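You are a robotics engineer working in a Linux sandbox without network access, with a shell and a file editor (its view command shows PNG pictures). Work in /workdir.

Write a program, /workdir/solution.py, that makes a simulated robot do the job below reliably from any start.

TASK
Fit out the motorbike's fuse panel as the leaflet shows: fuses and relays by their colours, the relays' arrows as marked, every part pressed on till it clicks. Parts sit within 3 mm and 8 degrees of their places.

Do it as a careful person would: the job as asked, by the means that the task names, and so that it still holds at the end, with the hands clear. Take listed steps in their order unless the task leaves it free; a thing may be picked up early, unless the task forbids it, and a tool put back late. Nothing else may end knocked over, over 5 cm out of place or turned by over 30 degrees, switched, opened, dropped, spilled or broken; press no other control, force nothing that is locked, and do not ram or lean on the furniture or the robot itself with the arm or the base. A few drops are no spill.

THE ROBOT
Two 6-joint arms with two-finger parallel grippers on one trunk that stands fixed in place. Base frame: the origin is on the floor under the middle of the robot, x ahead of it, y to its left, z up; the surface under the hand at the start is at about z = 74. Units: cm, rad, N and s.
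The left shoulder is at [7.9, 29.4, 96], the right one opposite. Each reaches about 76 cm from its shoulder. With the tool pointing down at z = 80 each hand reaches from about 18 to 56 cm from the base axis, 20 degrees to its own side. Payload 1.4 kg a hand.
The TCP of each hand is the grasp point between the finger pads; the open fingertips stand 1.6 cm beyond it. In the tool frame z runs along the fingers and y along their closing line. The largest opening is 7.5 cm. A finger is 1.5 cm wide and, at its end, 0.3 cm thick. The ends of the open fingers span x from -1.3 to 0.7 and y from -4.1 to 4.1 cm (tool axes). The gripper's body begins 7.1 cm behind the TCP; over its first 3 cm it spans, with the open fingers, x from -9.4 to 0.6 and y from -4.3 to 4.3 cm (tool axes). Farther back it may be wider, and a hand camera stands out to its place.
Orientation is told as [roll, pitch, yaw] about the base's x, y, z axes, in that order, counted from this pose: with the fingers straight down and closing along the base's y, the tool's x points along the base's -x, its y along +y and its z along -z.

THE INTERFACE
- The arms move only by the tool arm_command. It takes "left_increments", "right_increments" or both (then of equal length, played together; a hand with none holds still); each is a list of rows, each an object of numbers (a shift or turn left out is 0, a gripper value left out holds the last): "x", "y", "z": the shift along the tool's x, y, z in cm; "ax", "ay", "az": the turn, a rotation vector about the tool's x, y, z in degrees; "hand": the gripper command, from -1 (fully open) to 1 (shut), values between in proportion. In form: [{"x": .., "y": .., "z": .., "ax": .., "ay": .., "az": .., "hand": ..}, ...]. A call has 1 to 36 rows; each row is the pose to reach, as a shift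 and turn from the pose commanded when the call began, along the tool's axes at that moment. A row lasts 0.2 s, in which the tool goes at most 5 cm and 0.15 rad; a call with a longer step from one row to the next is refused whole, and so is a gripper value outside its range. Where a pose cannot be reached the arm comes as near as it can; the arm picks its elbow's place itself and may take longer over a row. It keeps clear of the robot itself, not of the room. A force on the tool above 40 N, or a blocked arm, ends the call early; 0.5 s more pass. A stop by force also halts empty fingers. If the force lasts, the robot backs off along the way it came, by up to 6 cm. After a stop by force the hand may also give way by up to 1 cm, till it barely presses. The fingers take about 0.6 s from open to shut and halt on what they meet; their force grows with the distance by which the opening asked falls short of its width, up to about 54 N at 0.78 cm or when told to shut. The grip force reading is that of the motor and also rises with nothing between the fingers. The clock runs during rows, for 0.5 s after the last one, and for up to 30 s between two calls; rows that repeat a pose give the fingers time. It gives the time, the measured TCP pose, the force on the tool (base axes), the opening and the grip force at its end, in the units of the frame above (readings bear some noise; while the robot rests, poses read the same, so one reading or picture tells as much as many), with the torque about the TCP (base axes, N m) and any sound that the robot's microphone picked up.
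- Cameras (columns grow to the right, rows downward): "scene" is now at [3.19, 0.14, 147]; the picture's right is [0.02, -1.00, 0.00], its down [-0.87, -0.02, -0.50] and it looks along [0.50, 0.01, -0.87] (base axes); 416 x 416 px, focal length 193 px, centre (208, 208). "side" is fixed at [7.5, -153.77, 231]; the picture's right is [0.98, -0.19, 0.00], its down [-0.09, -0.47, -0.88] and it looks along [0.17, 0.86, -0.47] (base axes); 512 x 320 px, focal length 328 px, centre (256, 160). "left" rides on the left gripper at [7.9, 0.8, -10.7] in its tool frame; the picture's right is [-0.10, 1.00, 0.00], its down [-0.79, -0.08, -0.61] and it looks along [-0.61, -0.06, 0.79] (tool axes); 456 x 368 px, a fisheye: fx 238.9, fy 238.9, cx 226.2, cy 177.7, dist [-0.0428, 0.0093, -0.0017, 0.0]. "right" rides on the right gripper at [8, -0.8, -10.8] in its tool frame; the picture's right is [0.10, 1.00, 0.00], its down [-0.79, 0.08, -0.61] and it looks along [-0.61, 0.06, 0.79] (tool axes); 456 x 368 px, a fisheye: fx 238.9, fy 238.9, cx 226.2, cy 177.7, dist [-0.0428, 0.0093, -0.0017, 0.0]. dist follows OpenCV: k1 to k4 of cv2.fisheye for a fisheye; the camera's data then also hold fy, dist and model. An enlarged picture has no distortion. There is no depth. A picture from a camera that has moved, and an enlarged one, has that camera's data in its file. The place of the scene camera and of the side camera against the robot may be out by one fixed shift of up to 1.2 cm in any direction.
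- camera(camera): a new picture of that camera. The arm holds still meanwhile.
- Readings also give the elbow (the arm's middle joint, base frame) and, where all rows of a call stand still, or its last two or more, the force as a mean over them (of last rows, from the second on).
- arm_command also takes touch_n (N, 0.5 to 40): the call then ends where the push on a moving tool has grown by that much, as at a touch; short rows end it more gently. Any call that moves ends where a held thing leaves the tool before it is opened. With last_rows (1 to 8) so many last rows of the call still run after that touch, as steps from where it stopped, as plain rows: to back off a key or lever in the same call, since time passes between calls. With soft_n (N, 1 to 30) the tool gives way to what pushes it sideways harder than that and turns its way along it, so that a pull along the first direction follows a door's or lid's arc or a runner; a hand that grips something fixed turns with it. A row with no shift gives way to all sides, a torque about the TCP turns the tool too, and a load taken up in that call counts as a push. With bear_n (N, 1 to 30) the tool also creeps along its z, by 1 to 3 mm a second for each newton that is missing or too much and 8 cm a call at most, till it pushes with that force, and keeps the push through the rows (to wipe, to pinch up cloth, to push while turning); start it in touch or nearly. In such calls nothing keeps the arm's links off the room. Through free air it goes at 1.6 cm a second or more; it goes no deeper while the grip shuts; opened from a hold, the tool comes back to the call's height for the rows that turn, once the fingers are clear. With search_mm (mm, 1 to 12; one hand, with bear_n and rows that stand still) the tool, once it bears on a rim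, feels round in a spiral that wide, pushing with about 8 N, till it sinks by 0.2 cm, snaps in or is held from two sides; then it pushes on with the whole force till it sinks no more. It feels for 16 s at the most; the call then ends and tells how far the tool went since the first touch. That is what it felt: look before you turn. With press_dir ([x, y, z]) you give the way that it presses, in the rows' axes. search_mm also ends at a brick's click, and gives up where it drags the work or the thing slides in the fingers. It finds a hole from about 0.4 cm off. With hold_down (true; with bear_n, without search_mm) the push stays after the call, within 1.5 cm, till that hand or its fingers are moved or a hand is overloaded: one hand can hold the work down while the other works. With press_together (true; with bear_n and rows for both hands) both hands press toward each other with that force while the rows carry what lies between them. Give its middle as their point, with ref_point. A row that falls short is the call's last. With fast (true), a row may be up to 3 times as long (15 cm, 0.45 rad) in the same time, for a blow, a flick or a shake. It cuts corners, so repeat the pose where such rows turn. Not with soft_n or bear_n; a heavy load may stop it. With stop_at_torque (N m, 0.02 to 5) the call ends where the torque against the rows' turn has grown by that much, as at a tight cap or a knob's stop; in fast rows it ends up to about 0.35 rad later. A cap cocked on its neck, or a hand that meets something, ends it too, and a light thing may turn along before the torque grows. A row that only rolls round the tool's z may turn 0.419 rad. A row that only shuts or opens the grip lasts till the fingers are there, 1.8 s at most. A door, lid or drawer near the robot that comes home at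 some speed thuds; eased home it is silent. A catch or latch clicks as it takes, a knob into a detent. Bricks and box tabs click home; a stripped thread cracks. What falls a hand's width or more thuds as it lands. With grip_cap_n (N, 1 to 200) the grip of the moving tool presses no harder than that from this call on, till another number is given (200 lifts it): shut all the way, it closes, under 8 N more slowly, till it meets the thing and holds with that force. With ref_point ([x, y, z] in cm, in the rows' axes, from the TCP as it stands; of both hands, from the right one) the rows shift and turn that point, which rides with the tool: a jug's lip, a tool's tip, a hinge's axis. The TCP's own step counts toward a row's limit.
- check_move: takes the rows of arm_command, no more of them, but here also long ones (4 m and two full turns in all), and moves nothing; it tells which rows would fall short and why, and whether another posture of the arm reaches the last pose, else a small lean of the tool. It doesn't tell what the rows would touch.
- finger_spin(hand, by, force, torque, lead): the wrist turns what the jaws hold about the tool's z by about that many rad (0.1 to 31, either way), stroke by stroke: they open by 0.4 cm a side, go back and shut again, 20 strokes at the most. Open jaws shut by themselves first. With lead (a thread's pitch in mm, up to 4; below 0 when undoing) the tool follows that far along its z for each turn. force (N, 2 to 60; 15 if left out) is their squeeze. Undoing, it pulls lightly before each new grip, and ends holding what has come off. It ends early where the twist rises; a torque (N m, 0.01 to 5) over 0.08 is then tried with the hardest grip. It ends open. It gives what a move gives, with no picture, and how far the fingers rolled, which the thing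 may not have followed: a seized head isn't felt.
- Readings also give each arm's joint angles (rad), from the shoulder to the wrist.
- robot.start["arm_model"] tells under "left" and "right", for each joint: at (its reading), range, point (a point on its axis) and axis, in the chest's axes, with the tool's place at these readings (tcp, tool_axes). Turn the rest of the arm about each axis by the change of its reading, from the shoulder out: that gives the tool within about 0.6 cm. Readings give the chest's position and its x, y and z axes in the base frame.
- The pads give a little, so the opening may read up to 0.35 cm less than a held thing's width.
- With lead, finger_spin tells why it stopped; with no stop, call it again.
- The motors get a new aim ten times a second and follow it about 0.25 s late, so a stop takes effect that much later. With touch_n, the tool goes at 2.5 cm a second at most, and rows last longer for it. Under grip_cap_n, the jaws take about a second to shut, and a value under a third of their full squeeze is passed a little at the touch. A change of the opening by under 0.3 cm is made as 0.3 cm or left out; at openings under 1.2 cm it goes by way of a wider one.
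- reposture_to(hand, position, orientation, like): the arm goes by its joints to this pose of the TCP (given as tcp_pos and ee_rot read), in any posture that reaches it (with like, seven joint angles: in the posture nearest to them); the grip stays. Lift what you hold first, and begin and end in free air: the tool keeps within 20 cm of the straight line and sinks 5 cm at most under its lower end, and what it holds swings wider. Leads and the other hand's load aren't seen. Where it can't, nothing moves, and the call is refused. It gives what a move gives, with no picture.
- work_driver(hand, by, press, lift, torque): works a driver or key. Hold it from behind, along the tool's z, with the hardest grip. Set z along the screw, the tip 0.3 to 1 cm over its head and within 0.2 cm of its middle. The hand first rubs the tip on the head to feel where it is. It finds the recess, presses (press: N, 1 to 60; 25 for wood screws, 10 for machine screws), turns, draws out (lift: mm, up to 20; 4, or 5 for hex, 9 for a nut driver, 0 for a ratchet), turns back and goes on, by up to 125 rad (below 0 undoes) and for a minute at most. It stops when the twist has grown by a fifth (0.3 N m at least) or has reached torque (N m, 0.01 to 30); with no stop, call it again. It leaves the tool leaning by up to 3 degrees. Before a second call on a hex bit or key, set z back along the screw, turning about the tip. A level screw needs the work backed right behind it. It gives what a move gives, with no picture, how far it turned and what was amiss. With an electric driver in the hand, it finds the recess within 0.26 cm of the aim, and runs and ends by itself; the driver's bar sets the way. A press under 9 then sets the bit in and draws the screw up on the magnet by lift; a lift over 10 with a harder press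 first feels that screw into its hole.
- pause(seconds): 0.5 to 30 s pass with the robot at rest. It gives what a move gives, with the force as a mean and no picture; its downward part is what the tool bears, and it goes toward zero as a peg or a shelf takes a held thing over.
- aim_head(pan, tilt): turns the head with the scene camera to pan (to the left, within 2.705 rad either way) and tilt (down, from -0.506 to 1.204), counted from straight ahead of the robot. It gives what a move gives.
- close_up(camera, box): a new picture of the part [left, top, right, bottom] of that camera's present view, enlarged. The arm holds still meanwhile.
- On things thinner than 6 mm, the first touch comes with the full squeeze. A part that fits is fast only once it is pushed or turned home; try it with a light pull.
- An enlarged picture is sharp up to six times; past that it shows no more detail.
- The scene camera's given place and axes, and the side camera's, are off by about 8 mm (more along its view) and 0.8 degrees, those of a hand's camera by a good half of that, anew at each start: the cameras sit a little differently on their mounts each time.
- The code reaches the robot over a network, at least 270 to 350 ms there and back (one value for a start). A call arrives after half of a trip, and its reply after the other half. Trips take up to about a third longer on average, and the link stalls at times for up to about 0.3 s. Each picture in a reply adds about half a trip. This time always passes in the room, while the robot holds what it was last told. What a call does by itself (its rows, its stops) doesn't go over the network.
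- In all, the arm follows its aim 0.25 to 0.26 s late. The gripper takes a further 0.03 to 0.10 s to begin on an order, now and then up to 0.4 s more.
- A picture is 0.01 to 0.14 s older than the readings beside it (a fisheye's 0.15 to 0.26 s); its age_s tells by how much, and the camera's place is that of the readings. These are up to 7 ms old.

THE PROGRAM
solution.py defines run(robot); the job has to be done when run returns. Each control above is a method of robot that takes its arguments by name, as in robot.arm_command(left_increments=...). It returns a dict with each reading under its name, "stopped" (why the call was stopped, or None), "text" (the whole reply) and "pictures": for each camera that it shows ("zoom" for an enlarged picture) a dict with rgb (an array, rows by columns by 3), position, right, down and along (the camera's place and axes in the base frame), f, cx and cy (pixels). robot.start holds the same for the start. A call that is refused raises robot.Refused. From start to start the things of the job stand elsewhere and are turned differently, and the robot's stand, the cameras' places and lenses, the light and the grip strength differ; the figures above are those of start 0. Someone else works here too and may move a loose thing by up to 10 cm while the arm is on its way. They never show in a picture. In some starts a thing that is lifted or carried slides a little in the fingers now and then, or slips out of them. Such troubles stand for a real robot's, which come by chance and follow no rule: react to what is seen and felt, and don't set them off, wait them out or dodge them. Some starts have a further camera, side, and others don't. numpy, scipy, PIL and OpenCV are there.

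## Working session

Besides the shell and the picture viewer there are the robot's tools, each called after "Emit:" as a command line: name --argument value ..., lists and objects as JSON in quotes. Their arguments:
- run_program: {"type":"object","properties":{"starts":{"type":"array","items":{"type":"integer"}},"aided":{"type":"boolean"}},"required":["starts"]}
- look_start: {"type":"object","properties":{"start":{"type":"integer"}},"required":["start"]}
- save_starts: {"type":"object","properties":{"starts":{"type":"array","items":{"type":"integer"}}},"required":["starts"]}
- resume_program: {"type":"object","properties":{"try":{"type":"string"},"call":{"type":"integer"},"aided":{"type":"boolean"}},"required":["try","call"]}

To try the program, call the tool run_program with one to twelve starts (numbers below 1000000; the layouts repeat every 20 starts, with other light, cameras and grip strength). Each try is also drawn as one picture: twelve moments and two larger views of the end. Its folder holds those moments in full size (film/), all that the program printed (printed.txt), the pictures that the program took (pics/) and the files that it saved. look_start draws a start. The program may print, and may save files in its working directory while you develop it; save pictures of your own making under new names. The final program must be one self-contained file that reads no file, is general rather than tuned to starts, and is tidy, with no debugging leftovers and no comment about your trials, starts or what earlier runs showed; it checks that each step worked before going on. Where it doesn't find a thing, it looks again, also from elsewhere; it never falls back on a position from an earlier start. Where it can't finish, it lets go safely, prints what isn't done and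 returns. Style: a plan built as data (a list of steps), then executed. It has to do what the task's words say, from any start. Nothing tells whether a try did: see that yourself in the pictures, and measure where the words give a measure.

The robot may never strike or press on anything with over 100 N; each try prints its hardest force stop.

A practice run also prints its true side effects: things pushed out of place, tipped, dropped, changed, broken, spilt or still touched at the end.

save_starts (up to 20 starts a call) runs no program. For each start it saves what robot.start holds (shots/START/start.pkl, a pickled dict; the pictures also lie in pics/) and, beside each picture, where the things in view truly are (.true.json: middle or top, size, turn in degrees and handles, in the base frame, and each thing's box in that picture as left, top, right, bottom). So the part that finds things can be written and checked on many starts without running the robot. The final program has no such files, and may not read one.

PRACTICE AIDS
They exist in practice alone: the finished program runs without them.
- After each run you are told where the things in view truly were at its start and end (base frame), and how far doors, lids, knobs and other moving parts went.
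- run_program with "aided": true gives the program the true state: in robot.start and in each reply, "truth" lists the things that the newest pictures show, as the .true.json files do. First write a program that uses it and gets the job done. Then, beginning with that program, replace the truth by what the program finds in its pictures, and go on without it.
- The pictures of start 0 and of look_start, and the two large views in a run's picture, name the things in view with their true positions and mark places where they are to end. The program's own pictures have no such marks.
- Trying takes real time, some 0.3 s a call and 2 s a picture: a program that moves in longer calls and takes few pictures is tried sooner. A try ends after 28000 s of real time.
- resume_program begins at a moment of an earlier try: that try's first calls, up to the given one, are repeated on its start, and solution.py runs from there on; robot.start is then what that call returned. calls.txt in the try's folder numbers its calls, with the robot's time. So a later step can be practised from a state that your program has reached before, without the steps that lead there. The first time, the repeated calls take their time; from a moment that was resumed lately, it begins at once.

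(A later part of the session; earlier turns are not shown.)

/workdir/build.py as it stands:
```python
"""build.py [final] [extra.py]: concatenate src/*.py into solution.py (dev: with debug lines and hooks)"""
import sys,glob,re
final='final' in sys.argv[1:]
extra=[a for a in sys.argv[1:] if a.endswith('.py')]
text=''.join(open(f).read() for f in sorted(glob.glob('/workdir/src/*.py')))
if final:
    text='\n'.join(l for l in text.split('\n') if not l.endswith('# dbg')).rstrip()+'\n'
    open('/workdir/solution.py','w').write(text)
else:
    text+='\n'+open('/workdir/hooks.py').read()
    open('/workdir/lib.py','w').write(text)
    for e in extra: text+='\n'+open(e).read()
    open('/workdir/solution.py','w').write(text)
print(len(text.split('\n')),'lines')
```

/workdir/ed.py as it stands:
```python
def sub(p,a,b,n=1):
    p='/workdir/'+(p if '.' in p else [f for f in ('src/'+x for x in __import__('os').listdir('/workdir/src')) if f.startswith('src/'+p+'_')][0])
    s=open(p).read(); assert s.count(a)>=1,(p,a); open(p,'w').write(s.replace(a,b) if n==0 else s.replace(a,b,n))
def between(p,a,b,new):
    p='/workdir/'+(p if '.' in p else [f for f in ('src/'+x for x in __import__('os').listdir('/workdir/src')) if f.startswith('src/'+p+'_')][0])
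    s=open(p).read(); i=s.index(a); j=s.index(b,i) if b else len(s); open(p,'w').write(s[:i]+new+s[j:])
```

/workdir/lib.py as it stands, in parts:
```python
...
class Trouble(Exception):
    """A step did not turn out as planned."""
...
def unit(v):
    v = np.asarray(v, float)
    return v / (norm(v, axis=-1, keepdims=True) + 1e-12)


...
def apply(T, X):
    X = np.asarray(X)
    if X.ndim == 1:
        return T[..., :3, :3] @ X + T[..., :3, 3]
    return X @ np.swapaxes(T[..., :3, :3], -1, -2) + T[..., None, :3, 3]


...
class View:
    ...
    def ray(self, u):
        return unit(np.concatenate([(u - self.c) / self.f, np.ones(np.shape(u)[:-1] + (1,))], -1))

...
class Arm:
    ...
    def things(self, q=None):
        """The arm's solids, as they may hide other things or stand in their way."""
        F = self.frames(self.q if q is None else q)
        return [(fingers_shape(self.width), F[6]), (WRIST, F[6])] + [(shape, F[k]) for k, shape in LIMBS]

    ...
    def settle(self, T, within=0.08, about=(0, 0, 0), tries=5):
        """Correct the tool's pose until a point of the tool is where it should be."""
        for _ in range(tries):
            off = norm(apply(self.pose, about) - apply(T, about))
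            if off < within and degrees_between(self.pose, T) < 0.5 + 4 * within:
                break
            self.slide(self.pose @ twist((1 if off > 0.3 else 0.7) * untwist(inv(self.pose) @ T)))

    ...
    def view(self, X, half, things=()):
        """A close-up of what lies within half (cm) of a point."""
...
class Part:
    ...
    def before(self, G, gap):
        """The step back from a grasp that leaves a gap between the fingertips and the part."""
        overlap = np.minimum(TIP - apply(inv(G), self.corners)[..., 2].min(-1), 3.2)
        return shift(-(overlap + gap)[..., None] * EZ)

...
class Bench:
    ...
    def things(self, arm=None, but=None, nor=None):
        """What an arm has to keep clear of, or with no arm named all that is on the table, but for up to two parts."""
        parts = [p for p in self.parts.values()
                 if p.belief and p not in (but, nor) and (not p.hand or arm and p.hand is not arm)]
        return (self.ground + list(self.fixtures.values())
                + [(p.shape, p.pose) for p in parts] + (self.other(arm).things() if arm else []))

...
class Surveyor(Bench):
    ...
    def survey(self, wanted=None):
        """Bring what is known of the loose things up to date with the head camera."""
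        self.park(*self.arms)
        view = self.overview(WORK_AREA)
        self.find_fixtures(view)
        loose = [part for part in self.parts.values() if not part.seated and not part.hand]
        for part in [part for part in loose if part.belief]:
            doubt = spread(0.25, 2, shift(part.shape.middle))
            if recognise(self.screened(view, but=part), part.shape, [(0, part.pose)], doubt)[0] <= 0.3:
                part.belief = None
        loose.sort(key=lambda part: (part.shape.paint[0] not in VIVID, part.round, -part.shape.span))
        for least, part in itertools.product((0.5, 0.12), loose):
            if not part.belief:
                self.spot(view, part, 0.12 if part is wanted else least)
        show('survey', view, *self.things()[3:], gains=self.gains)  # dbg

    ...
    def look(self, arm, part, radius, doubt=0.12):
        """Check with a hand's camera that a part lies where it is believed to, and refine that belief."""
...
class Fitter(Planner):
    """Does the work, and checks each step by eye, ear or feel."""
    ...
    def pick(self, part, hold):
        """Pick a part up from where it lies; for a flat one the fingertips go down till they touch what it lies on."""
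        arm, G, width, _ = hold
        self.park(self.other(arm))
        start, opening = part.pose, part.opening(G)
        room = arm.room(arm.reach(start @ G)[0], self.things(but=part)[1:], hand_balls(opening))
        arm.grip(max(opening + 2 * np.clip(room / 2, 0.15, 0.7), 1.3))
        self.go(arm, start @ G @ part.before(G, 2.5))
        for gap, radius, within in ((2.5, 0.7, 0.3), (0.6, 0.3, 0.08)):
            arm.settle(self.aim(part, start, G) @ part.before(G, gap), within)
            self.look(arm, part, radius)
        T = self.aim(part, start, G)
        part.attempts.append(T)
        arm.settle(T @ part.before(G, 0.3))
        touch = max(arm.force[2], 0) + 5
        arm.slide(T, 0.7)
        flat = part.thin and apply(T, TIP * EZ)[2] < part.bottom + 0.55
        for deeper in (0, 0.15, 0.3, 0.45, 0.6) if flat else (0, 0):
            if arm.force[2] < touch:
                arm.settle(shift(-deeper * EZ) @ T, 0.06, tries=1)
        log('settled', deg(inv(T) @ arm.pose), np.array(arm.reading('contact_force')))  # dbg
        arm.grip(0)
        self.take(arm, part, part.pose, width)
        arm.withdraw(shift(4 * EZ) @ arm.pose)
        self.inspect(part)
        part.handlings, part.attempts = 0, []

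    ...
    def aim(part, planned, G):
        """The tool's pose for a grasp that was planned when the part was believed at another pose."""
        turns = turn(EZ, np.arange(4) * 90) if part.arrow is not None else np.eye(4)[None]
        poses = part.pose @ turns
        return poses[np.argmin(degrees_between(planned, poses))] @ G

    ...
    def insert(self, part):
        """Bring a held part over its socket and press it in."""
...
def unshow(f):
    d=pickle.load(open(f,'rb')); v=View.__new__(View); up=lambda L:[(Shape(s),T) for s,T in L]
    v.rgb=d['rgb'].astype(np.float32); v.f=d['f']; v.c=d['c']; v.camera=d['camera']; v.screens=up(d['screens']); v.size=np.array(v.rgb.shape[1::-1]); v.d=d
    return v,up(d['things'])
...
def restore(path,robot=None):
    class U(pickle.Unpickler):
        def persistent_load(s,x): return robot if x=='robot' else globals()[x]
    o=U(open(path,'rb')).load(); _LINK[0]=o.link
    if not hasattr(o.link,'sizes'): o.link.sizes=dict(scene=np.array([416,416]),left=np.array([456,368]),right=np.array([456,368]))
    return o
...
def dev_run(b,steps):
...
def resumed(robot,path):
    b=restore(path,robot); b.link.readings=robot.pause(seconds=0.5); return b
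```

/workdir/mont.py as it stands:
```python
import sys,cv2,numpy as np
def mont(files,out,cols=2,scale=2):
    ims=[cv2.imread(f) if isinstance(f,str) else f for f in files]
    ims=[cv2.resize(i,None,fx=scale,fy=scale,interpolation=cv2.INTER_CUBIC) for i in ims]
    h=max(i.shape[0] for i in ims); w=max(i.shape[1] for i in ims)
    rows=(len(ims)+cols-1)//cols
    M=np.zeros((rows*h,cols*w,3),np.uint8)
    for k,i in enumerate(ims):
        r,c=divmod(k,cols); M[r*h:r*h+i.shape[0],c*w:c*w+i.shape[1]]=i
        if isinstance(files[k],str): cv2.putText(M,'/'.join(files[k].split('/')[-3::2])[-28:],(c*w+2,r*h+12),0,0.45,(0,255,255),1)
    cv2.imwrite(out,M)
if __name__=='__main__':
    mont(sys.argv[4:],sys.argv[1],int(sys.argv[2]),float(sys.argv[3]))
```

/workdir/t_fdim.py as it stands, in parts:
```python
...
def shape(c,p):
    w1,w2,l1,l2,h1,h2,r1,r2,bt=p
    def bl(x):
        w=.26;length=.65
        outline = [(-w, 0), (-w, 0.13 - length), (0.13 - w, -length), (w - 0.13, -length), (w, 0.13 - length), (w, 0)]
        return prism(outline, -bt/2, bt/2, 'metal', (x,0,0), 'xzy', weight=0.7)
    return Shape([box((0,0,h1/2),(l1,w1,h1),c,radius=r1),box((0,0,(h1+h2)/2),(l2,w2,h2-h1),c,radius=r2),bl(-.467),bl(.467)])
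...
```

```bash
cd /workdir && python3 picsat.py 047 81 683 "look" 2; cat > /tmp/a.py <<'E'
import sys; sys.path.insert(0,'/workdir')
from lib import *
import glob
b=restore('/workdir/runs/047_start81/ck_667_green_fuse.pkl')
W=b.ground[1][1]; print('base in world',W)
for f in sorted(glob.glob('/workdir/runs/047_start81/d*_look.pkl')):
    v,th=unshow(f)
    X=apply(th[0][1],th[0][0].middle)
    if norm(X[:2]-(-19.9,13.05))<1:
        print(f[-14:],'cam base',apply(inv(W),v.camera[:3,3]),'X base',apply(inv(W),X), 'along',(inv(W)@v.camera)[:3,2], 'tool', (inv(W)@v.camera@inv(b.arms[0].eye))[:3].T.ravel())
E
python3 /tmp/a.py; cat picsat.py; cat src/b_shape.py
```

```text
/workdir/runs/047_start81/d222_look.jpg /workdir/runs/047_start81/d223_look.jpg
base in world [[  1.     0.01   0.   -41.51]
 [ -0.01   1.    -0.   -14.92]
 [ -0.     0.     1.   -74.34]
 [  0.     0.     0.     1.  ]]
/d222_look.pkl cam base [14.62 29.98 91.67] X base [20.98 28.22 74.8 ] along [ 0.49 -0.13 -0.86] tool [-0.98  0.14  0.13  0.14  0.99 -0.01 -0.13  0.01 -0.99 21.32 28.39 79.56]
/d223_look.pkl cam base [14.03 29.92 89.46] X base [20.97 28.29 74.89] along [ 0.5  -0.14 -0.85] tool [-0.98  0.14  0.12  0.14  0.99 -0.01 -0.12  0.01 -0.99 20.84 28.26 77.42]
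/d228_look.pkl cam base [14.22 29.25 91.49] X base [20.94 28.25 74.83] along [ 0.5  -0.1  -0.86] tool [-0.98  0.13  0.13  0.13  0.99  0.03 -0.12  0.05 -0.99 21.02 28.15 79.37]
/d229_look.pkl cam base [13.92 29.55 89.56] X base [20.95 28.07 74.87] along [ 0.49 -0.12 -0.86] tool [-0.98  0.13  0.13  0.14  0.99  0.01 -0.13  0.03 -0.99 20.63 28.23 77.42]
/d234_look.pkl cam base [14.34 29.92 91.67] X base [20.94 28.25 74.81] along [ 0.49 -0.13 -0.86] tool [-0.98  0.13  0.13  0.13  0.99 -0.   -0.13  0.01 -0.99 21.02 28.42 79.53]
/d235_look.pkl cam base [13.87 29.97 89.36] X base [20.98 28.24 75.01] along [ 0.51 -0.14 -0.85] tool [-0.98  0.15  0.11  0.15  0.99 -0.01 -0.11  0.01 -0.99 20.78 28.26 77.38]
/d240_look.pkl cam base [14.17 30.11 91.52] X base [20.96 28.21 74.77] along [ 0.5  -0.14 -0.86] tool [-0.98  0.14  0.12  0.14  0.99 -0.01 -0.12  0.01 -0.99 20.96 28.5  79.45]
/d241_look.pkl cam base [13.91 30.05 89.49] X base [20.98 28.11 74.82] along [ 0.5  -0.14 -0.86] tool [-0.98  0.15  0.12  0.15  0.99 -0.01 -0.12  0.01 -0.99 20.66 28.32 77.42]
"""picsat.py RUN START call tagregex n : names of the last n pictures logged up to that call (pictures and log lines pair up by order)"""
import sys,re,glob
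def pics(run,s,call,tag,n):
    d='/workdir/runs/%s_start%s'%(run,s); out=[]
    for t in tag.split('|'):
        fs=sorted(glob.glob(d+'/d*_%s.jpg'%t)); k=sum(1 for l in open(d+'/log.txt') if (m:=re.match(r'\[ *\d+ +(\d+) t *\d+\] %s '%t,l)) and int(m[1])<=int(call))
        out+=fs[:k]
    return sorted(out)[-int(n):]
if __name__=='__main__': print(' '.join(pics(*sys.argv[1:])))
# ---------------------------------------------------------------- shapes

# name: (direction of its hue in degrees, rank of its brightness)
PAINTS = {'any': (None, 0), 'blue': (248, 0), 'red': (32, 0), 'green': (166, 0), 'yellow': (78, 0),
          'orange': (54, 0), 'brass': (66, 0), 'wood': (56, 0), 'white': (None, 4), 'grey': (None, 3),
          'dark': (None, 2), 'black': (None, 1), 'metal': (None, 0), 'hidden': (None, 0), 'glare': (None, 0)}
PAINT = {name: i for i, name in enumerate(PAINTS)}
HUE = np.array([(0, 0) if hue is None else rot(np.radians(hue) * EZ)[:2, 0] for hue, _ in PAINTS.values()])
VIVID = [PAINT[name] for name in ('blue', 'red', 'green', 'yellow', 'orange')]
RANK = np.array([rank for _, rank in PAINTS.values()])
SQUARE = np.array([(-1, -1), (1, -1), (1, 1), (-1, 1)])


def circle(r, n=24):
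    return r * turn(EZ, np.arange(n) * 360 / n)[:, :2, 0]


def level(outline, z):
    return np.c_[outline, np.full(len(outline), z)]


def loft(lower, upper, paint, radius=0.0, weight=1.0):
    """A convex solid between two outlines, with the radius of its edges and how much they count in a fit."""
    return np.array([lower, upper], float), paint, radius, weight


def prism(outline, z0, z1, paint, at=(0, 0, 0), axes='xyz', **more):
    order = [axes.index(a) for a in 'xyz']
    return loft(*(level(outline, z)[:, order] + at for z in (z0, z1)), paint, **more)


def box(at, size, paint, **more):
    return prism(SQUARE * size[:2] / 2, -size[2] / 2, size[2] / 2, paint, at, **more)


def collar(outer, inner, height, paint, at):
    return [prism([outer[i - 1], outer[i], inner[i], inner[i - 1]], 0, height, paint, at) for i in range(len(outer))]


class Shape:
    """A union of convex solids with their planes and edges."""

    def __init__(self, solids):
        self.solids, self.planes, edges = solids, [], []
        for k, (ends, *_) in enumerate(solids):
            lo, hi = ends
            n, mid = len(lo), ends.mean((0, 1))
            lo2, hi2 = np.roll(ends, -1, 1)
            N = np.vstack([np.cross(lo2 + hi2 - lo - hi, hi + hi2 - lo - lo2),
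                           np.cross(lo - lo[0], lo2 - lo[0]).sum(0), np.cross(hi - hi[0], hi2 - hi[0]).sum(0)])
            P = np.vstack([(lo + hi + lo2 + hi2) / 4, lo.mean(0), hi.mean(0)])
            N = unit(N) * np.sign(((P - mid) * N).sum(1))[:, None]
            self.planes.append((N, (N * P).sum(1)))
            for i in range(n):
                edges += [(*lo[i], *lo2[i], *N[i], *N[n], k), (*hi[i], *hi2[i], *N[i], *N[n + 1], k),
                          (*lo[i], *hi[i], *N[i], *N[(i - 1) % n], k)]
        edges = np.array(edges)
        self.a, self.b, self.n1, self.n2 = (edges[:, i:i + 3] for i in (0, 3, 6, 9))
        self.owner = edges[:, 12].astype(int)
        self.paint = np.array([PAINT[s[1]] for s in solids])
        self.radius, self.weight = np.array([s[2:] for s in solids], float).T
        self.points = np.vstack([s[0].reshape(-1, 3) for s in solids])
        self.low, self.high = self.points.min(0), self.points.max(0)
        self.middle, self.span = (self.low + self.high) / 2, norm(self.high - self.low) / 2
        self.centres = np.array([s[0].mean((0, 1)) for s in solids])
        self.spans = np.array([norm(s[0] - c, axis=-1).max() for s, c in zip(solids, self.centres)])

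    def cast(self, eye, rays):
        """Distance, solid and face normal that each unit ray meets first."""
        depth, solid, normal = np.full(len(rays), np.inf), np.full(len(rays), -1), np.zeros((len(rays), 3))
        to = self.centres - eye
        near = (to ** 2).sum(1) - np.maximum(rays @ to.T, 0) ** 2 < self.spans ** 2
        for k in np.flatnonzero(near.any(0)):
            i = np.flatnonzero(near[:, k])
            N, d = self.planes[k]
            slope = rays[i] @ N.T
            t = (d - N @ eye) / np.where(np.abs(slope) < 1e-9, 1e-9, slope)
            enter = np.where(slope <= -1e-9, t, -np.inf)
            face, first = enter.argmax(1), enter.max(1)
            hit = (first < np.where(slope > -1e-9, t, np.inf).min(1)) & (first > 0) & (first < depth[i])
            depth[i[hit]], solid[i[hit]], normal[i[hit]] = first[hit], k, N[face[hit]]
        return depth, solid, normal

    def gap(self, X, limit):
        """How far points keep from the shape at the least, told up to a limit for each."""
        gap = np.array(limit, float)
        outside = np.maximum(np.abs(X - self.middle) - (self.high - self.low) / 2, 0)
        near = np.flatnonzero(norm(outside, axis=1) < gap)
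        if len(near):
            for (N, d), centre, span in zip(self.planes, self.centres, self.spans):
                i = near[norm(X[near] - centre, axis=1) < span + gap[near]]
                gap[i] = np.minimum(gap[i], (X[i] @ N.T - d).max(1))
        return gap


def clearance(balls, radii, things, limit=3.0):
    """The least gap between each set of balls and some things, which are pairs of a shape and its pose."""
    X = balls.reshape(-1, 3)
    gap = np.broadcast_to(radii + limit, balls.shape[:-1]).ravel()
    for shape, T in things:
        gap = shape.gap(apply(inv(T), X), gap)
    return (gap.reshape(balls.shape[:-1]) - radii).min(-1)


def blocked(eye, rays, depth, things):
    """Which lines of sight end on one of the things before their depth."""
    out = np.zeros(len(rays), bool)
    for shape, T in things:
        M = inv(T)
        out |= shape.cast(apply(M, eye), rays @ M[:3, :3].T)[0] < depth
    return out
```

Emit:
look_start --start 81

```text
t: 0.0
left_tcp_pos: [30.75, 38.2, 102.82]
left_ee_rot: [0.007, 0.0, 0.01]
left_contact_force: [-0.7, -0.1, -0.4]
left_wrist_torque: [0.01, 0.0, -0.02]
left_gripper_width: 7.51
left_gripper_force: 0.0
left_joint angles: [-0.272, 0.131, 0.0, 1.494, 1.515, 1.578, -0.262]
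left_elbow: [11.29, 31.51, 122.21]
right_tcp_pos: [27.2, 3.75, 97.34]
right_ee_rot: [0.003, -0.009, 0.003]
right_contact_force: [-0.5, 0.0, -0.3]
right_wrist_torque: [-0.01, 0.02, -0.01]
right_gripper_width: 7.51
right_gripper_force: 0.0
right_joint angles: [0.923, 0.616, 0.0, 1.04, 1.477, 1.574, 0.92]
right_elbow: [16.4, -16.19, 117.51]
chest position: [-0.01, 0.01, 96.01]
chest axes: [[1.0, -0.0004, 0.0], [0.0004, 1.0, 0.0], [0.0, 0.0, 1.0]]
head pan, tilt: [0.435, 1.103]
pictures: runs/048_start81/pics/000_scene.png, runs/048_start81/pics/000_right.png, runs/048_start81/pics/000_left.png, runs/048_start81/pics/000_side.png
```

View /workdir/runs/048_start81/pics/000_side.png

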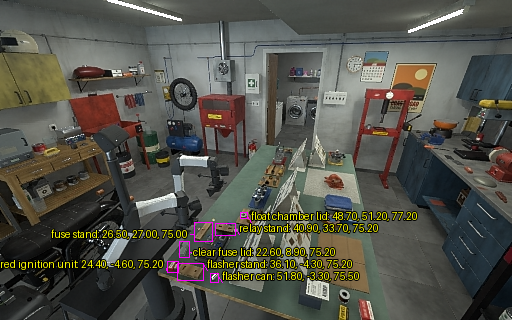

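View /workdir/runs/048_start81/pics/000_scene.png

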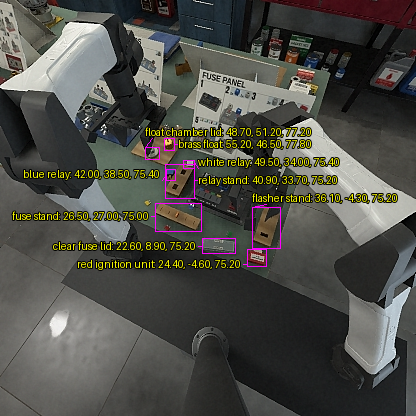

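```bash
cd /workdir && python3 mont.py /tmp/m.png 2 1 runs/047_start81/d222_look.jpg runs/047_start81/d223_look.jpg; sed -n '676,684p' runs/047_start81/calls.txt | cut -c1-200; ls runs/047_start81/pics | awk -F_ '$1>=676 && $1<=686'
```

```text
676 1344.0 s pause
677 1344.3 s close_up
678 1359.7 s arm_command
679 1362.4 s arm_command
680 1362.7 s close_up
681 1364.7 s arm_command
682 1366.0 s arm_command
683 1366.3 s close_up
684 1368.1 s arm_command
677_zoom.json
677_zoom.png
678_zoom.json
678_zoom.png
```

View /tmp/m.png

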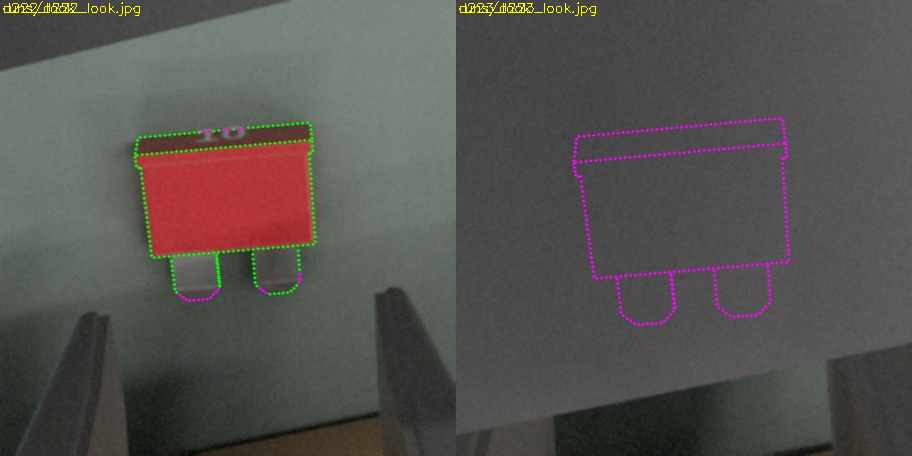

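```bash
cd /workdir && cat > /tmp/a.py <<'E'
import sys; sys.path.insert(0,'/workdir')
from lib import *
import glob
b=restore('/workdir/runs/047_start81/ck_667_green_fuse.pkl')
W=b.ground[1][1]
for f,us in (('d222',[(0,71),(285,0)]),('d223',[(5,432),(455,343)])):
    v,th=unshow('/workdir/runs/047_start81/%s_look.pkl'%f)
    C=inv(W)@v.camera
    r=v.ray(np.array(us,float))@C[:3,:3].T
    print(C[:3,3],r, 'slope dx/dz', r[:,0]/r[:,2])
    for z in (89,88,87,86,85,84): print('   z',z,(C[:3,3]+r*((z-C[2,3])/r[:,2:])).ravel())
E
python3 /tmp/a.py; grep -n "SHELF\|\[1:\]\|\[2:\]\|\[3:\]\|\[:2\]" src/*.py | cut -c1-170; cat src/d_models.py | sed -n 60,114p
```

```text
[14.62 29.98 91.67] [[ 0.23 -0.21 -0.95]
 [ 0.24 -0.04 -0.97]] slope dx/dz [-0.25 -0.24]
   z 89 [15.28 29.38 89.   15.27 29.88 89.  ]
   z 88 [15.53 29.15 88.   15.51 29.84 88.  ]
   z 87 [15.77 28.92 87.   15.76 29.8  87.  ]
   z 86 [16.02 28.7  86.   16.   29.76 86.  ]
   z 85 [16.27 28.47 85.   16.25 29.72 85.  ]
   z 84 [16.52 28.25 84.   16.49 29.68 84.  ]
[14.03 29.92 89.46] [[ 0.49 -0.25 -0.83]
 [ 0.51  0.01 -0.86]] slope dx/dz [-0.59 -0.59]
   z 89 [14.3  29.78 89.   14.3  29.92 89.  ]
   z 88 [14.89 29.48 88.   14.89 29.94 88.  ]
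   z 87 [15.49 29.17 87.   15.49 29.96 87.  ]
   z 86 [16.08 28.87 86.   16.08 29.97 86.  ]
   z 85 [16.67 28.57 85.   16.67 29.99 85.  ]
   z 84 [17.27 28.27 84.   17.26 30.01 84.  ]
src/b_shape.py:33:    return prism(SQUARE * size[:2] / 2, -size[2] / 2, size[2] / 2, paint, at, **more)
src/b_shape.py:61:        self.radius, self.weight = np.array([s[2:] for s in solids], float).T
src/d_models.py:90:        root = rings[2:] + level(SQUARE * (0.2, 0.1 * side) - (0.1, 0), 0.3)
src/e_arm.py:196:        fine = np.vstack([np.linspace(a, b, 30) for a, b in zip(path, path[1:])])
src/e_arm.py:198:        d = untwist(inv(T[:-1]) @ T[1:])
src/e_arm.py:219:            fine = np.vstack([np.linspace(s, t, 3 + int(np.abs(s - t).max() / 0.04)) for s, t in zip(path, path[1:])])
src/e_arm.py:231:        n = min(int(max(norm(x[:3]) / pace, norm(x[3:]) / 0.08)) + 1, 35)
src/e_arm.py:264:        angle = np.arctan2(norm(x[:2]), x[2])
src/e_arm.py:266:        centre = np.array([self.lens['cx'], self.lens['cy']]) + radius * unit(x[:2])
src/e_arm.py:269:        view.screens = self.things()[:2] + list(things)
src/f_parts.py:171:        return self.arrow is None or self.arrow[0] - self.arrow[1:].max() > 0.12
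src/g_bench.py:5:SHELF = Shape([box((4.5, 0, 84.5), (25, 88, 5), 'hidden'), box((-2, 0, 120), (14, 14, 66), 'hidden')])
src/g_bench.py:22:        self.ground = [(TABLE, shift((TABLE_HEIGHT + 10) * EZ)), (SHELF, np.eye(4))]
src/g_bench.py:61:        for view in views[1:]:
src/g_bench.py:87:                self.ground = [(TABLE, np.eye(4)), (SHELF, world), (PANEL, np.eye(4))]
src/g_bench.py:95:        view = arm.view(PANEL.middle, 12 + radius / 2, self.things(arm)[3:])
src/h_survey.py:45:    known = first_hits(view, grid.reshape(-1, 2), view.screens[2:])[1].reshape(grid.shape[:2])
src/h_survey.py:81:        arms = self.other(arm).things() + arm.things()[:2] if arm else self.arms[0].things() + self.arms[1].things()
src/h_survey.py:149:        show('survey', view, *self.things()[3:], gains=self.gains)  # dbg
src/h_survey.py:164:                    + 0.6 * poses[:, 2, 2] + norm(X[:2] - arm.base[:2, 3]) / 15)
src/h_survey.py:189:            show('search', view, *self.things()[3:])  # dbg
src/h_survey.py:197:        views = [arm.view(X, part.shape.span + 2, self.things(arm, part)[2:])]
src/h_survey.py:202:                other, S = self.identify(views[0].but(screens=self.things(arm, part, rival)[2:]), rival, X, 1.8, 0.6)
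src/h_survey.py:225:            views.append(arm.view(part.middle, part.shape.span + 1.5, self.things(arm, part)[2:]))
src/h_survey.py:263:                clear = view.but(screens=view.screens + self.things(arm, other)[2:])
src/h_survey.py:271:            show('neighbours', view, *self.things()[3:])  # dbg
src/h_survey.py:275:        view = arm.view(part.middle, part.shape.span + radius + 0.4, self.things(arm, part)[2:])
src/i_plan.py:54:        for angles, others, lo, hi in ((q, things[:1], floor, floor + 0.1), (q, things[1:], least, 1.0),
src/i_plan.py:55:                                       ((2 * q + back) / 3, things[1:], least, 0), (back, things[1:], 0.4, 0)):
src/i_plan.py:74:        return (2.0 * blocked(part.middle, unit(eyes - part.middle), 12, self.things(but=part)[2:])
src/i_plan.py:92:                for angles, others, more in ((q, things[:1], below), (q, things[1:], 0),
src/i_plan.py:93:                                             ((2 * q + back) / 3, things[1:], 0.05), (back, things[1:], -0.1)):
src/i_plan.py:135:                + 2 * shortfall(clearance(corners, np.zeros(corners.shape[1]), self.things()[1:], 4), 1, 4)
src/i_plan.py:160:            a, b = angles[:2]
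src/i_plan.py:167:                 and taker.room(b[k], giver.things(a[k])[2:], hand_balls(3.5)) > 1.5
src/i_plan.py:168:                 and giver.room(a[k], taker.things(b[k])[2:], hand_balls(3.5)) > 1.5]
src/i_plan.py:200:        return [(cost[k], takers[k]) for k in np.argsort(cost)[:2] if np.isfinite(cost[k])]
src/i_plan.py:236:            return all(self.meeting(part, *pair) is not None for pair in zip(option[1], option[1][1:]))
src/i_plan.py:241:        log('chain', part.name, cost, [(h[0].name, (np.round(h[1][:3, 2], 1) + 0).tolist(), (np.round(h[1][:3, 1], 1) + 0).tolist(), np.round(apply(h[1]
src/j_skills.py:91:        room = arm.room(arm.reach(start @ G)[0], self.things(but=part)[1:], hand_balls(opening))
src/j_skills.py:194:        log('socket', arm.name, fit.score, int(fit.length), apply(fit.T, X) - X, deg(fit.T)[3:]); show('socket', view, (PANEL, fit.T))  # dbg
src/j_skills.py:198:        return view.but(screens=view.screens[:2] + seated + [(PANEL, np.eye(4))]), fit.T
src/j_skills.py:250:            log('  press', deg(T @ inv(home))[3:], (T - home)[:3, 3], left, force, arm.width)  # dbg
src/j_skills.py:253:            aside = 0.6 * (home - T)[:2, 3] if force[2] < 5 else 0.04 * force[:2]
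src/j_skills.py:256:                arm.slide(pose(rot(0.5 * untwist(home @ inv(T))[3:]) @ T[:3, :3], T[:3, 3] + (*aside, -down)))
src/j_skills.py:295:        there = fit.length < 60 or fit.score > 0.25 and norm(off[:2]) < 0.35 and norm(off[3:]) < 0.2


def lid_shape():
    return Shape([box((0, 0, 1.2), (3.45, 10.9, 2.4), 'metal', weight=0.6)]
                 + [box((x, 0, 2.4), (0.9, 3.0, 0.02), 'grey', weight=2) for x in (-1.2, 1.2)])


ARROW = np.array([(-0.85, 0), (0.5, -0.9), (0.5, 0.9)])
PANEL = panel_shape()
STAND = Shape([box((0, 0, 1.25), (14, 6, 2.5), 'wood')])
LEAFLET = Shape([loft(*(level(SQUARE * (0.25, 21.5) + (0.25 + 0.554 * z, 0), z) for z in (0, 27.4)), 'hidden')])
BOARD = Shape([box((0, 0, 0.6), (20, 18, 1.2), 'wood'), box((0, 0, 3.9), (19, 16.4, 5.4), 'hidden', weight=0)])
FUSE_STAND = Shape([box((0, 0, 1), (4.4, 17, 2), 'wood'), box((0, 0, 2.62), (1.9, 0.56, 1.25), 'orange')])

# What else stands around the panel: its shape, and the middle and radius of the region in which to look for it.
FIXTURES = {'board': (BOARD, (14.5, 36), 8), 'fuse stand': (FUSE_STAND, (-14.3, 11.6), 11),
            'relay stand': (STAND, (0, 18), 11), 'flasher stand': (STAND, (0, -18), 11)}

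# A finger's sections along the tool's z: z, x from, x to, and its inner and outer face beyond half the opening.
FINGER = np.array([(1.59, -0.682, 0.526, 0.005, 0.298), (-1.053, -2.956, 0.594, 0.076, 0.726),
                   (-3.94, -5.464, 0.628, 0.258, 1.908), (-6.2, -9.4, 0.65, 0.26, 2.15)])
TIP = FINGER[0, 0]


def fingers_shape(width, play=0.0):
    """The fingers at an opening, or the room that they sweep as each opens by play."""
    solids = []
    for side in (1, -1):
        rings = np.array([[(x, side * (width / 2 + y), z) for x, y in ((a, i), (b, i), (b, o + play), (a, o + play))]
                          for z, a, b, i, o in FINGER])
        root = rings[2:] + level(SQUARE * (0.2, 0.1 * side) - (0.1, 0), 0.3)
        solids += [loft(*rings[k:k + 2], 'dark', radius=0.04) for k in (0, 1)] + [loft(*root, 'hidden', weight=0)]
    return Shape(solids)


def finger_section(z):
    return (np.interp(-z, -FINGER[:, 0], FINGER[:, k]) for k in range(1, 5))


def hand_balls(width, play=0.0, spare=0.0):
    """Rows of x, y, z and radius that stand for the gripper: points on its fingers and balls in its body."""
    levels = TIP - np.array([0, 0.25, 0.5, 0.8, 1.1, 1.5, 2, 2.6, 3.3, 4, 4.7, 5.4, 6.5, 7.6])
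    points = [(x, side * (width / 2 + y), z, 0) for z, a, b, inner, outer in zip(levels, *finger_section(levels))
              for side in (1, -1) for y, count in ((inner, 2 + (z == TIP)), (outer + play, 3 + (z < -1)))
              for x in np.linspace(a, b, count)]
    return np.vstack([points, WRIST_BALLS + (0, 0, 0, spare)])


WRIST = Shape([box((-4.35, 0, -8.5), (10.3, 10, 4), 'hidden'), box((9.1, 0, -12.3), (3.2, 4.6, 3.2), 'hidden'),
               prism(circle(3.2, 8), -20, -10, 'hidden', (-4.4, 0, 0)), box((3.5, 0, -13.5), (10, 3, 2), 'hidden')])
WRIST_BALLS = np.array([*itertools.product(np.linspace(-8.5, -0.2, 4), (-4, -1.3, 1.3, 4), (-7.5, -9.6), [1.2])]
                       + [(-4.4, 0, z, 3.4) for z in (-12.5, -16.6)] + [(x, 0, -13.5, 1.5) for x in (1, 3.5, 6)]
                       + [(9.1, y, -12.3, 1.9) for y in (-0.9, 0.9)])
```

```bash
cd /workdir && cat > /tmp/e.py <<'E'
import sys; sys.path.insert(0,'/workdir')
from ed import *
sub('h',"view = arm.view(part.middle, part.shape.span + radius + 0.4, self.things(arm, part)[2:])","view = arm.view(part.middle, part.shape.span + radius + 0.4, self.things(arm, part)[1:])")
sub('h',"""        if not part.belief:
            raise Trouble(f'the {part.name} is nowhere to be seen')""","""        if not part.belief:
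            part.missed_at = []
            raise Trouble(f'the {part.name} is nowhere to be seen')""")
sub('i',"12, self.things(but=part)[2:])","12, self.things(but=part)[1:])")
sub('j',"""        for gap, radius, within in ((2.5, 0.7, 0.3), (0.6, 0.3, 0.08)):
            arm.settle(self.aim(part, start, G) @ part.before(G, gap), within)
            self.look(arm, part, radius)
        T = self.aim(part, start, G)
        part.attempts.append(T)
""","""        arm.settle(start @ G @ part.before(G, 2.5), 0.3)
        self.look(arm, part, 0.7)
        part.attempts.append(start @ G)
        arm.settle(self.aim(part, start, G) @ part.before(G, 0.6))
        self.look(arm, part, 0.3)
        T = self.aim(part, start, G)
""")
E
python3 /tmp/e.py && cat > x_res.py <<'E'
def run(robot):
    b=resumed(robot,'/workdir/runs/047_start81/ck_667_green_fuse.pkl')
    dev_run(b,[('fit the red fuse',Fitter.fit,('red fuse',))])
E
python3 build.py x_res.py; cat src/c_vision.py | sed -n 1,280p
```

```text
2269 lines
# ---------------------------------------------------------------- fitting shapes to pictures

GRAZING = 0.3  # faces seen at a smaller cosine mirror the light instead of showing their colour


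def chroma(rgb):
    r, g, b = rgb[..., 0], rgb[..., 1], rgb[..., 2]
    return np.stack([r - g, (r + g) / 2 - b], -1) / (r + g + b + 25)[..., None]


def likeness(rgb, paint):
    """How much colours look like a paint that has a hue."""
    c = chroma(rgb)
    strength = (c * HUE[paint]).sum(-1)
    return smooth(strength, 0.02, 0.12) * smooth(strength / (norm(c, axis=-1) + 1e-6), 0.7, 0.9)


def rate(inside, outside, step, inner, outer):
    """How well a step between two colours fits an edge between two paints, from 0 to 1."""
    rating = step ** 2 / (step ** 2 + (5 + 0.045 * (inside + outside).mean(-1)) ** 2)
    glare = (inner == PAINT['glare']) | (outer == PAINT['glare'])
    for paint, own, other in ((inner, inside, outside), (outer, outside, inside)):
        hue = HUE[paint]
        stronger = smooth(((chroma(own) - chroma(other)) * hue).sum(-1), 0, 0.08)
        vivid = likeness(own, paint) * np.where((inner != outer) & ~glare, stronger, 1)
        plain = 1 - 0.9 * smooth(norm(chroma(own), axis=-1), 0.14, 0.3)
        rating = rating * np.where(hue.any(-1), vivid, np.where((paint > 0) & (paint != PAINT['glare']), plain, 1))
    sign = np.sign(RANK[inner] - RANK[outer]) * (RANK[inner] * RANK[outer] > 0)
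    return rating * np.where(sign * (inside - outside).sum(-1) < 0, 0.1, 1)


class View:
    """An undistorted picture, its camera's pose, and the things that may hide others in it."""

    def __init__(self, picture, camera, gains=1.0):
        self.rgb = cv2.GaussianBlur((picture['rgb'] * gains).astype(np.float32), (0, 0), 0.7)
        self.f, self.c = picture['f'], np.array([picture['cx'], picture['cy']]) - 0.5
        self.camera, self.screens = camera, []
        self.size = np.array(self.rgb.shape[1::-1])

    def but(self, **changes):
        other = copy.copy(self)
        vars(other).update(changes)
        return other

    def seen_from(self, T):
        """The same view with its poses told in another frame."""
        M = inv(T)
        return self.but(camera=M @ self.camera, screens=[(shape, M @ S) for shape, S in self.screens])

    def pixel(self, X):
        return X[..., :2] / np.maximum(X[..., 2:], 1e-3) * self.f + self.c

    def project(self, X):
        return self.pixel(apply(inv(self.camera), X))

    def ray(self, u):
        return unit(np.concatenate([(u - self.c) / self.f, np.ones(np.shape(u)[:-1] + (1,))], -1))

    def scale(self, X):
        return self.f / apply(inv(self.camera), X)[2]

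    def sample(self, u):
        u = u.astype(np.float32).reshape(len(u), -1, 2)
        return cv2.remap(self.rgb, u[..., 0], u[..., 1], cv2.INTER_LINEAR, borderMode=cv2.BORDER_REPLICATE)

    def crop(self, X, half, size):
        """The part within half (cm) of a point, as a square picture of that size."""
        scale = size / (2 * half * self.scale(X))
        corner = self.project(X) - (size - 1) / 2 / scale
        rgb = cv2.GaussianBlur(self.rgb, (0, 0), 0.35 / scale) if scale < 0.7 else self.rgb
        rgb = cv2.warpAffine(rgb, np.c_[np.eye(2), -corner] * scale, (size, size), borderMode=cv2.BORDER_REPLICATE)
        return self.but(rgb=rgb, f=self.f * scale, c=(self.c - corner) * scale, size=np.array([size, size]))

    def hidden(self, u, depth):
        return blocked(self.camera[:3, 3], self.ray(u) @ self.camera[:3, :3].T, depth, self.screens)

    def patches(self, shape, T, count=48):
        """Colour, solid and place of the shape's visible surface at a grid of pixels."""
        M = inv(T) @ self.camera
        u = np.clip(self.project(apply(T, shape.points)), 0, self.size - 1)
        u = np.stack(np.meshgrid(*np.linspace(u.min(0), u.max(0), count).T), -1).reshape(-1, 2)
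        rays = self.ray(u) @ M[:3, :3].T
        depth, solid, normal = shape.cast(M[:3, 3], rays)
        seen = ((normal * rays).sum(1) < -GRAZING) & ~self.hidden(u, depth - 0.05)
        return self.sample(u)[seen, 0], solid[seen], M[:3, 3] + rays[seen] * depth[seen, None]


class Outline:
    """Points on those edges of a shape that a view should show."""

    def __init__(self, view, s, T, spacing):
        M = inv(view.camera) @ T
        eye = inv(M)[:3, 3]
        f1, f2 = (((eye - s.a) * n).sum(1) > 0 for n in (s.n1, s.n2))
        A, B = apply(M, s.a), apply(M, s.b)
        length = np.minimum(norm(view.pixel(A) - view.pixel(B), axis=1), 3000)
        bend = (s.n1 * s.n2).sum(1)
        use = ((f1 != f2) | (f1 & (bend < 0.8))) & (length > 1.5) & (np.minimum(A[:, 2], B[:, 2]) > 1)
        count = np.where(use & (s.weight[s.owner] > 0), np.ceil(length / spacing), 0).astype(int)
        e = np.repeat(np.arange(len(count)), count)
        t = (np.arange(len(e)) - np.repeat(np.cumsum(count) - count, count) + 0.5) / count[e]
        X = s.a[e] + t[:, None] * (s.b - s.a)[e]
        along, outward = unit(s.b - s.a)[e], (s.n1 + s.n2)[e]
        side = unit(np.cross(along, X - eye))
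        side *= np.where((side * outward).sum(1) < 0, -1, 1)[:, None]
        rounding = np.where((f1 != f2)[e, None], side, unit(outward)) - outward / (1.01 + bend)[e, None]
        u, depth = view.pixel(apply(M, X)), norm(X - eye, axis=1)
        n = unit(view.pixel(apply(M, X + 0.01 * along)) - u) @ [[0, 1], [-1, 0]]
        n *= np.where(((view.pixel(apply(M, X + 0.01 * side)) - u) * n).sum(1) < 0, -1, 1)[:, None]
        keep = np.flatnonzero(((u > 3) & (u < view.size - 4)).all(1))
        keep = keep[s.cast(eye, unit(X[keep] - eye))[0] > depth[keep] - 0.03]
        for pixels in (-4, 4):
            keep = keep[~view.hidden(u[keep] + pixels * n[keep], depth[keep] - 0.02)]
        (_, k0, m0), (_, k1, m1) = (s.cast(eye, view.ray(u[keep] + k * n[keep]) @ M[:3, :3]) for k in (-1.2, 1.2))
        p0, p1 = (np.where(k < 0, 0, s.paint[k]) for k in (k0, k1))
        real = ((p0 != p1) | ((m0 * m1).sum(1) < 0.8)) & (p0 != PAINT['hidden']) & (p1 != PAINT['hidden'])
        p0, p1 = (np.where(HUE[p].any(1) & (np.abs((m * unit(X[keep] - eye)).sum(1)) < GRAZING), PAINT['glare'], p)
                  for p, m in ((p0, m0), (p1, m1)))
        keep = keep[real]
        self.view, self.n, self.inner, self.outer = view, n[keep], p0[real], p1[real]
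        self.X = (X + s.radius[s.owner[e], None] * rounding)[keep]
        self.u = view.pixel(apply(M, self.X))
        share = np.minimum(length / np.maximum(count, 1) / spacing, 1) * s.weight[s.owner]
        self.weight = share[e[keep]] * np.where((self.inner == self.outer) | (self.inner == PAINT['glare']), 0.4, 1)

    def measure(self, reach):
        """Rate every offset along the normals as the place of the edge."""
        line = self.u[:, None] + np.arange(-reach - 3, reach + 4.0)[:, None] * self.n[:, None]
        tangent = (self.n @ [[0, 1], [-1, 0]])[:, None]
        rgb = sum(self.view.sample(line + k * tangent) for k in (-1.5, 0, 1.5)) / 3
        step = norm(rgb[:, 2:] - rgb[:, :-2], axis=2)
        before, here, after = step[:, 1:-3], step[:, 2:-2], step[:, 3:-1]
        fraction = np.clip((after - before) / (2 * (2 * here - before - after) + 1e-6), -0.5, 0.5)
        self.offsets = np.arange(-reach, reach + 1.0) + fraction
        inside, outside = (rgb[:, :-6] + rgb[:, 1:-5]) / 2, (rgb[:, 5:-1] + rgb[:, 6:]) / 2
        peak = (here >= before) & (here > after) & ((line > 1) & (line < self.view.size - 2)).all(2)[:, 3:-3]
        self.rating = peak * rate(inside, outside, here, self.inner[:, None], self.outer[:, None])

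    def match(self, moved, blur):
        """Where each edge lies if it is expected so many pixels on, how sure that is, and its best rating."""
        w = self.rating * np.exp(-0.5 * ((self.offsets - moved[:, None]) / blur) ** 2)
        total = w.sum(1)
        return (w * self.offsets).sum(1) / (total + 1e-9), total / (total + 0.25), w.max(1)

    def slopes(self, T):
        """How far the points have moved along their normals at a pose, and how that changes with the pose."""
        M = inv(self.view.camera) @ T
        X = apply(M, self.X)
        g = self.view.f / X[:, 2:] * np.c_[self.n, -(self.n * X[:, :2]).sum(1) / X[:, 2]] @ M[:3, :3]
        return ((self.view.pixel(X) - self.u) * self.n).sum(1), np.c_[g, np.cross(self.X, g)]


class Fit:
    """The pose of a shape that best explains the edges in a view, given a prior pose with its covariance."""

    def __init__(self, view, shape, prior, cov, reach, start=None, spacing=7):
        T, info = prior if start is None else start, inv(cov)
        self.T, self.info, self.score, self.length = prior, info, 0.0, 0.0
        for r in [r for r in (reach, reach / 2.2) if r > 6] + [6, 4]:
            o = Outline(view, shape, T, spacing)
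            if len(o.u) < 4:
                return
            o.measure(int(r * 1.3) + 1)
            for blur in np.geomspace(r / 1.7, max(r / 4.5, 1.0), 6):
                moved, J = o.slopes(T)
                place, sure, _ = o.match(moved, blur)
                w = sure * o.weight * spacing / 14 / blur ** 2
                H = info + (J.T * w) @ J
                T = T @ twist(1.25 * np.linalg.solve(H, info @ untwist(inv(T) @ prior) + J.T @ (w * (place - moved))))
        self.T, self.info, self.length = T, H, o.weight.sum() * spacing
        self.score = o.match(o.slopes(T)[0], 1.5)[2] @ o.weight * spacing / (self.length + 20)

    @property
    def evidence(self):
        """The length of the edges that were found, less some of that of those that were not."""
        return (self.score - 0.3) * self.length


def best_fit(view, shape, prior, cov, radius, **more):
    """A fit that starts from several places across the line of sight, up to a radius (cm) from the prior."""
    pixels = radius * view.scale(apply(prior, shape.middle))
    starts = [(0, 0), *circle(0.65 * radius, 6)] if pixels > 16 else [(0, 0)]
    reach = min(max(pixels, 8), 14 + pixels / 5)
    fits = [Fit(view, shape, prior, cov, reach, shift(view.camera[:3, :2] @ s) @ prior, **more) for s in starts]
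    return max(fits, key=lambda fit: fit.score)


def candidates(view, shape, poses, radius, count, pixels=56):
    """The best of some poses that share about one place, with their scores, each slid to where it fits."""
    half = 1.15 * shape.span + radius
    size = int(half * pixels / shape.span)
    small = view.crop(apply(poses[0], shape.middle), half, size)
    slide = int(radius * size / half / 2)
    grid = np.mgrid[:size, :size][::-1].transpose(1, 2, 0)
    ways, maps, found = circle(1, 16), {}, []

    def evidence(inner, outer, way):
        if (inner, outer, way) not in maps:
            a, b, c, d = (small.sample(grid + k * ways[way]) for k in (-2, -1, 1, 2))
            step = norm(c - b, axis=-1)
            across = norm(small.sample(grid + ways[way - 4]) - small.sample(grid - ways[way - 4]), axis=-1)
            m = (rate(a, d, 0.7 * step, inner, outer) * smooth(step / (across + 1), 1.0, 2.2)).astype(np.float32)
            m = 0.4 * m + 0.4 * cv2.dilate(m, np.ones((3, 3))) + 0.2 * cv2.dilate(m, np.ones((5, 5)))
            maps[inner, outer, way] = np.pad(m, slide)
        return maps[inner, outer, way]

    for T in poses:
        o = Outline(small, shape, T, 4)
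        way = np.round(np.arctan2(o.n[:, 1], o.n[:, 0]) * 8 / np.pi).astype(int) % 16
        total = np.zeros((2 * slide + 1, 2 * slide + 1), np.float32)
        for (x, y), w, *edge in zip(np.round(o.u).astype(int), o.weight, o.inner, o.outer, way):
            total += w * evidence(*edge)[y:y + 2 * slide + 1, x:x + 2 * slide + 1]
        y, x = np.unravel_index(total.argmax(), total.shape)
        X = apply(inv(small.camera) @ T, shape.middle)
        old, new = (small.camera[:3, :3] @ small.ray(small.pixel(X) + d) for d in ((0, 0), (x - slide, y - slide)))
        moved = norm(X) * (new * old[2] / new[2] - old) if old[2] < -0.3 else norm(X) * (new - old)
        found.append((total.max() / (o.weight.sum() + 15), shift(moved) @ T))
    return sorted(found, key=lambda f: -f[0])[:count]


def agreement(view, shape, T):
    """How well the colours inside a shape's outline at a pose are its own, from 0 to 1."""
    rgb, solid, _ = view.patches(shape, T)
    paint, main = shape.paint[solid], shape.paint[0]
    rgb, paint = rgb[paint != PAINT['hidden']], paint[paint != PAINT['hidden']]
    if len(rgb) < 20 or main in VIVID and VIVID[np.argmax(HUE[VIVID] @ chroma(rgb[paint == main]).sum(0))] != main:
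        return 0.0
    light = smooth(rgb.mean(1), 45, 90)
    plain = 1 - smooth(norm(chroma(rgb), axis=1), 0.1, 0.22)
    plain *= np.select([paint == PAINT['black'], paint == PAINT['white']], [1 - light, light], 1)
    own = np.where(HUE[paint].any(1), likeness(rgb, paint), plain)
    return np.average(own, weights=np.bincount(paint)[paint] ** -0.5)


def recognise(view, shape, guesses, doubt):
    """The score and pose of the best fit that starts from one of some candidates."""
    fits = [Fit(view, shape, T, doubt, min(0.3 * shape.span, 1.0) * view.scale(apply(T, shape.middle)))
            for _, T in guesses]
    found = [(fit.score * agreement(view, shape, fit.T), fit.T) for fit in fits]
    return max(found, key=lambda f: f[0], default=(0, None))


class Belief:
    """A pose with its covariance."""

    def __init__(self, T, cov):
        self.T, self.cov = T, cov

    def moved(self, left=np.eye(4), right=np.eye(4), more=0.0):
        A = adjoint(inv(right))
        return Belief(left @ self.T @ right, A @ self.cov @ A.T + more)

    def inverse(self):
        A = adjoint(self.T)
        return Belief(inv(self.T), A @ self.cov @ A.T)

    def after(self, view, shape, radius, cm=0.02, degrees=0.3, start=None):
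        """The belief once a view is taken in whose camera may be out by so much, and how well the shape fitted."""
        middle = apply(self.T, shape.middle)
        sight = middle - view.camera[:3, 3]
        axes = Rotation.align_vectors([sight @ self.T[:3, :3]], [EZ])[0].as_matrix()
        depth = np.hypot(cm, norm(sight) * (0.02 if shape.paint[0] == PAINT['metal'] else 0.012) / np.sqrt(shape.span))
        S = self.cov + spread((cm, cm, depth), degrees, pose(axes, shape.middle))
        fit = best_fit(view, shape, self.T, S, radius) if start is None else Fit(view, shape, self.T, S, 12, start)
        K = self.cov @ inv(S)
        return Belief(self.T @ twist(K @ untwist(inv(self.T) @ fit.T)), self.cov - K @ (S - inv(fit.info)) @ K.T), fit


def consensus(views, shape, T):
    """How well one pose near T explains all of some views, by how long an outline, and the belief that they give."""
    centre = shift(shape.middle)
    belief, length = Belief(T, spread(0.6, 5, centre)), 0
    for k, view in enumerate(views):
        belief, fit = belief.after(view, shape, 0.7 if k else 0.2, 0.08)
        length += fit.length
    scores = [recognise(view, shape, [(0, belief.T)], spread(0.08, 0.6, centre))[0] for view in views]
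    return np.mean(scores), length, belief
```

```bash
cd /workdir && python3 - <<'E'
from ed import *
sub('i',"unit(eyes - part.middle), 12, self","unit(eyes - part.middle), 16, self")
E
python3 build.py x_res.py
```

```text
2269 lines
```

Emit:
resume_program --try "047_start81" --call 667

```text
start 81: the program ran to its end; ended at 1619 s after 135 calls; force stops 0; side effects: none; picture: runs/049_start81/film.png
truly, at the start (base frame, cm): yellow blade fuse middle [27.3, 40.6, 74.3], turned -26.0 degrees; red blade fuse middle [21.4, 28.6, 74.3], turned -8.0 degrees; blue blade fuse middle [32.6, 24.4, 74.6], turned 172.0 degrees; green blade fuse middle [28.3, 7.1, 74.3], turned 90.0 degrees; white relay middle [49.5, 34.0, 75.4], turned -70.0 degrees; blue relay middle [42.0, 38.5, 75.4], turned 25.0 degrees; flasher can middle [51.8, -3.3, 75.5], turned -108.0 degrees; red ignition unit middle [24.4, -4.6, 75.2], turned 99.0 degrees; clear fuse lid middle [22.6, 8.9, 75.2], turned -73.0 degrees; flasher stand middle [36.1, -4.3, 75.2], turned -88.0 degrees; orange blade fuse middle [26.5, 27.0, 76.3], turned -90.0 degrees; relay stand middle [40.9, 33.7, 75.2], turned -88.0 degrees; fuse stand middle [26.5, 27.0, 75.0], turned -90.0 degrees; float chamber lid middle [48.7, 51.2, 77.2], turned -90.0 degrees; brass float middle [55.2, 46.5, 77.8], turned -90.0 degrees; black carburettor top middle [54.0, 56.5, 77.2], turned -90.0 degrees
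truly, at the end (base frame, cm): yellow blade fuse middle [37.4, 16.1, 78.7], turned -90.0 degrees; red blade fuse middle [37.4, 20.9, 78.7], turned 90.0 degrees; blue blade fuse middle [32.6, 24.4, 74.6], turned 172.0 degrees; green blade fuse middle [37.4, 18.5, 78.7], turned 90.0 degrees; white relay middle [44.6, 22.5, 78.6], turned -89.0 degrees; blue relay middle [44.6, 15.9, 78.6], turned -90.0 degrees; flasher can middle [44.6, 9.1, 78.9], turned 90.0 degrees; red ignition unit middle [37.4, 9.1, 80.1], turned 90.0 degrees; clear fuse lid middle [22.6, 8.9, 75.2], turned -73.0 degrees; float chamber lid middle [48.7, 51.2, 77.2], turned -90.0 degrees; black carburettor top middle [54.0, 56.5, 77.2], turned -90.0 degrees; relay stand middle [40.9, 33.7, 75.2], turned -88.0 degrees; orange blade fuse middle [26.5, 27.0, 76.3], turned -90.0 degrees; fuse stand middle [26.5, 27.0, 75.0], turned -90.0 degrees; brass float middle [55.2, 46.5, 77.8], turned -90.0 degrees; carburettor parts board middle [55.5, 51.5, 77.0], turned -90.0 degrees
```

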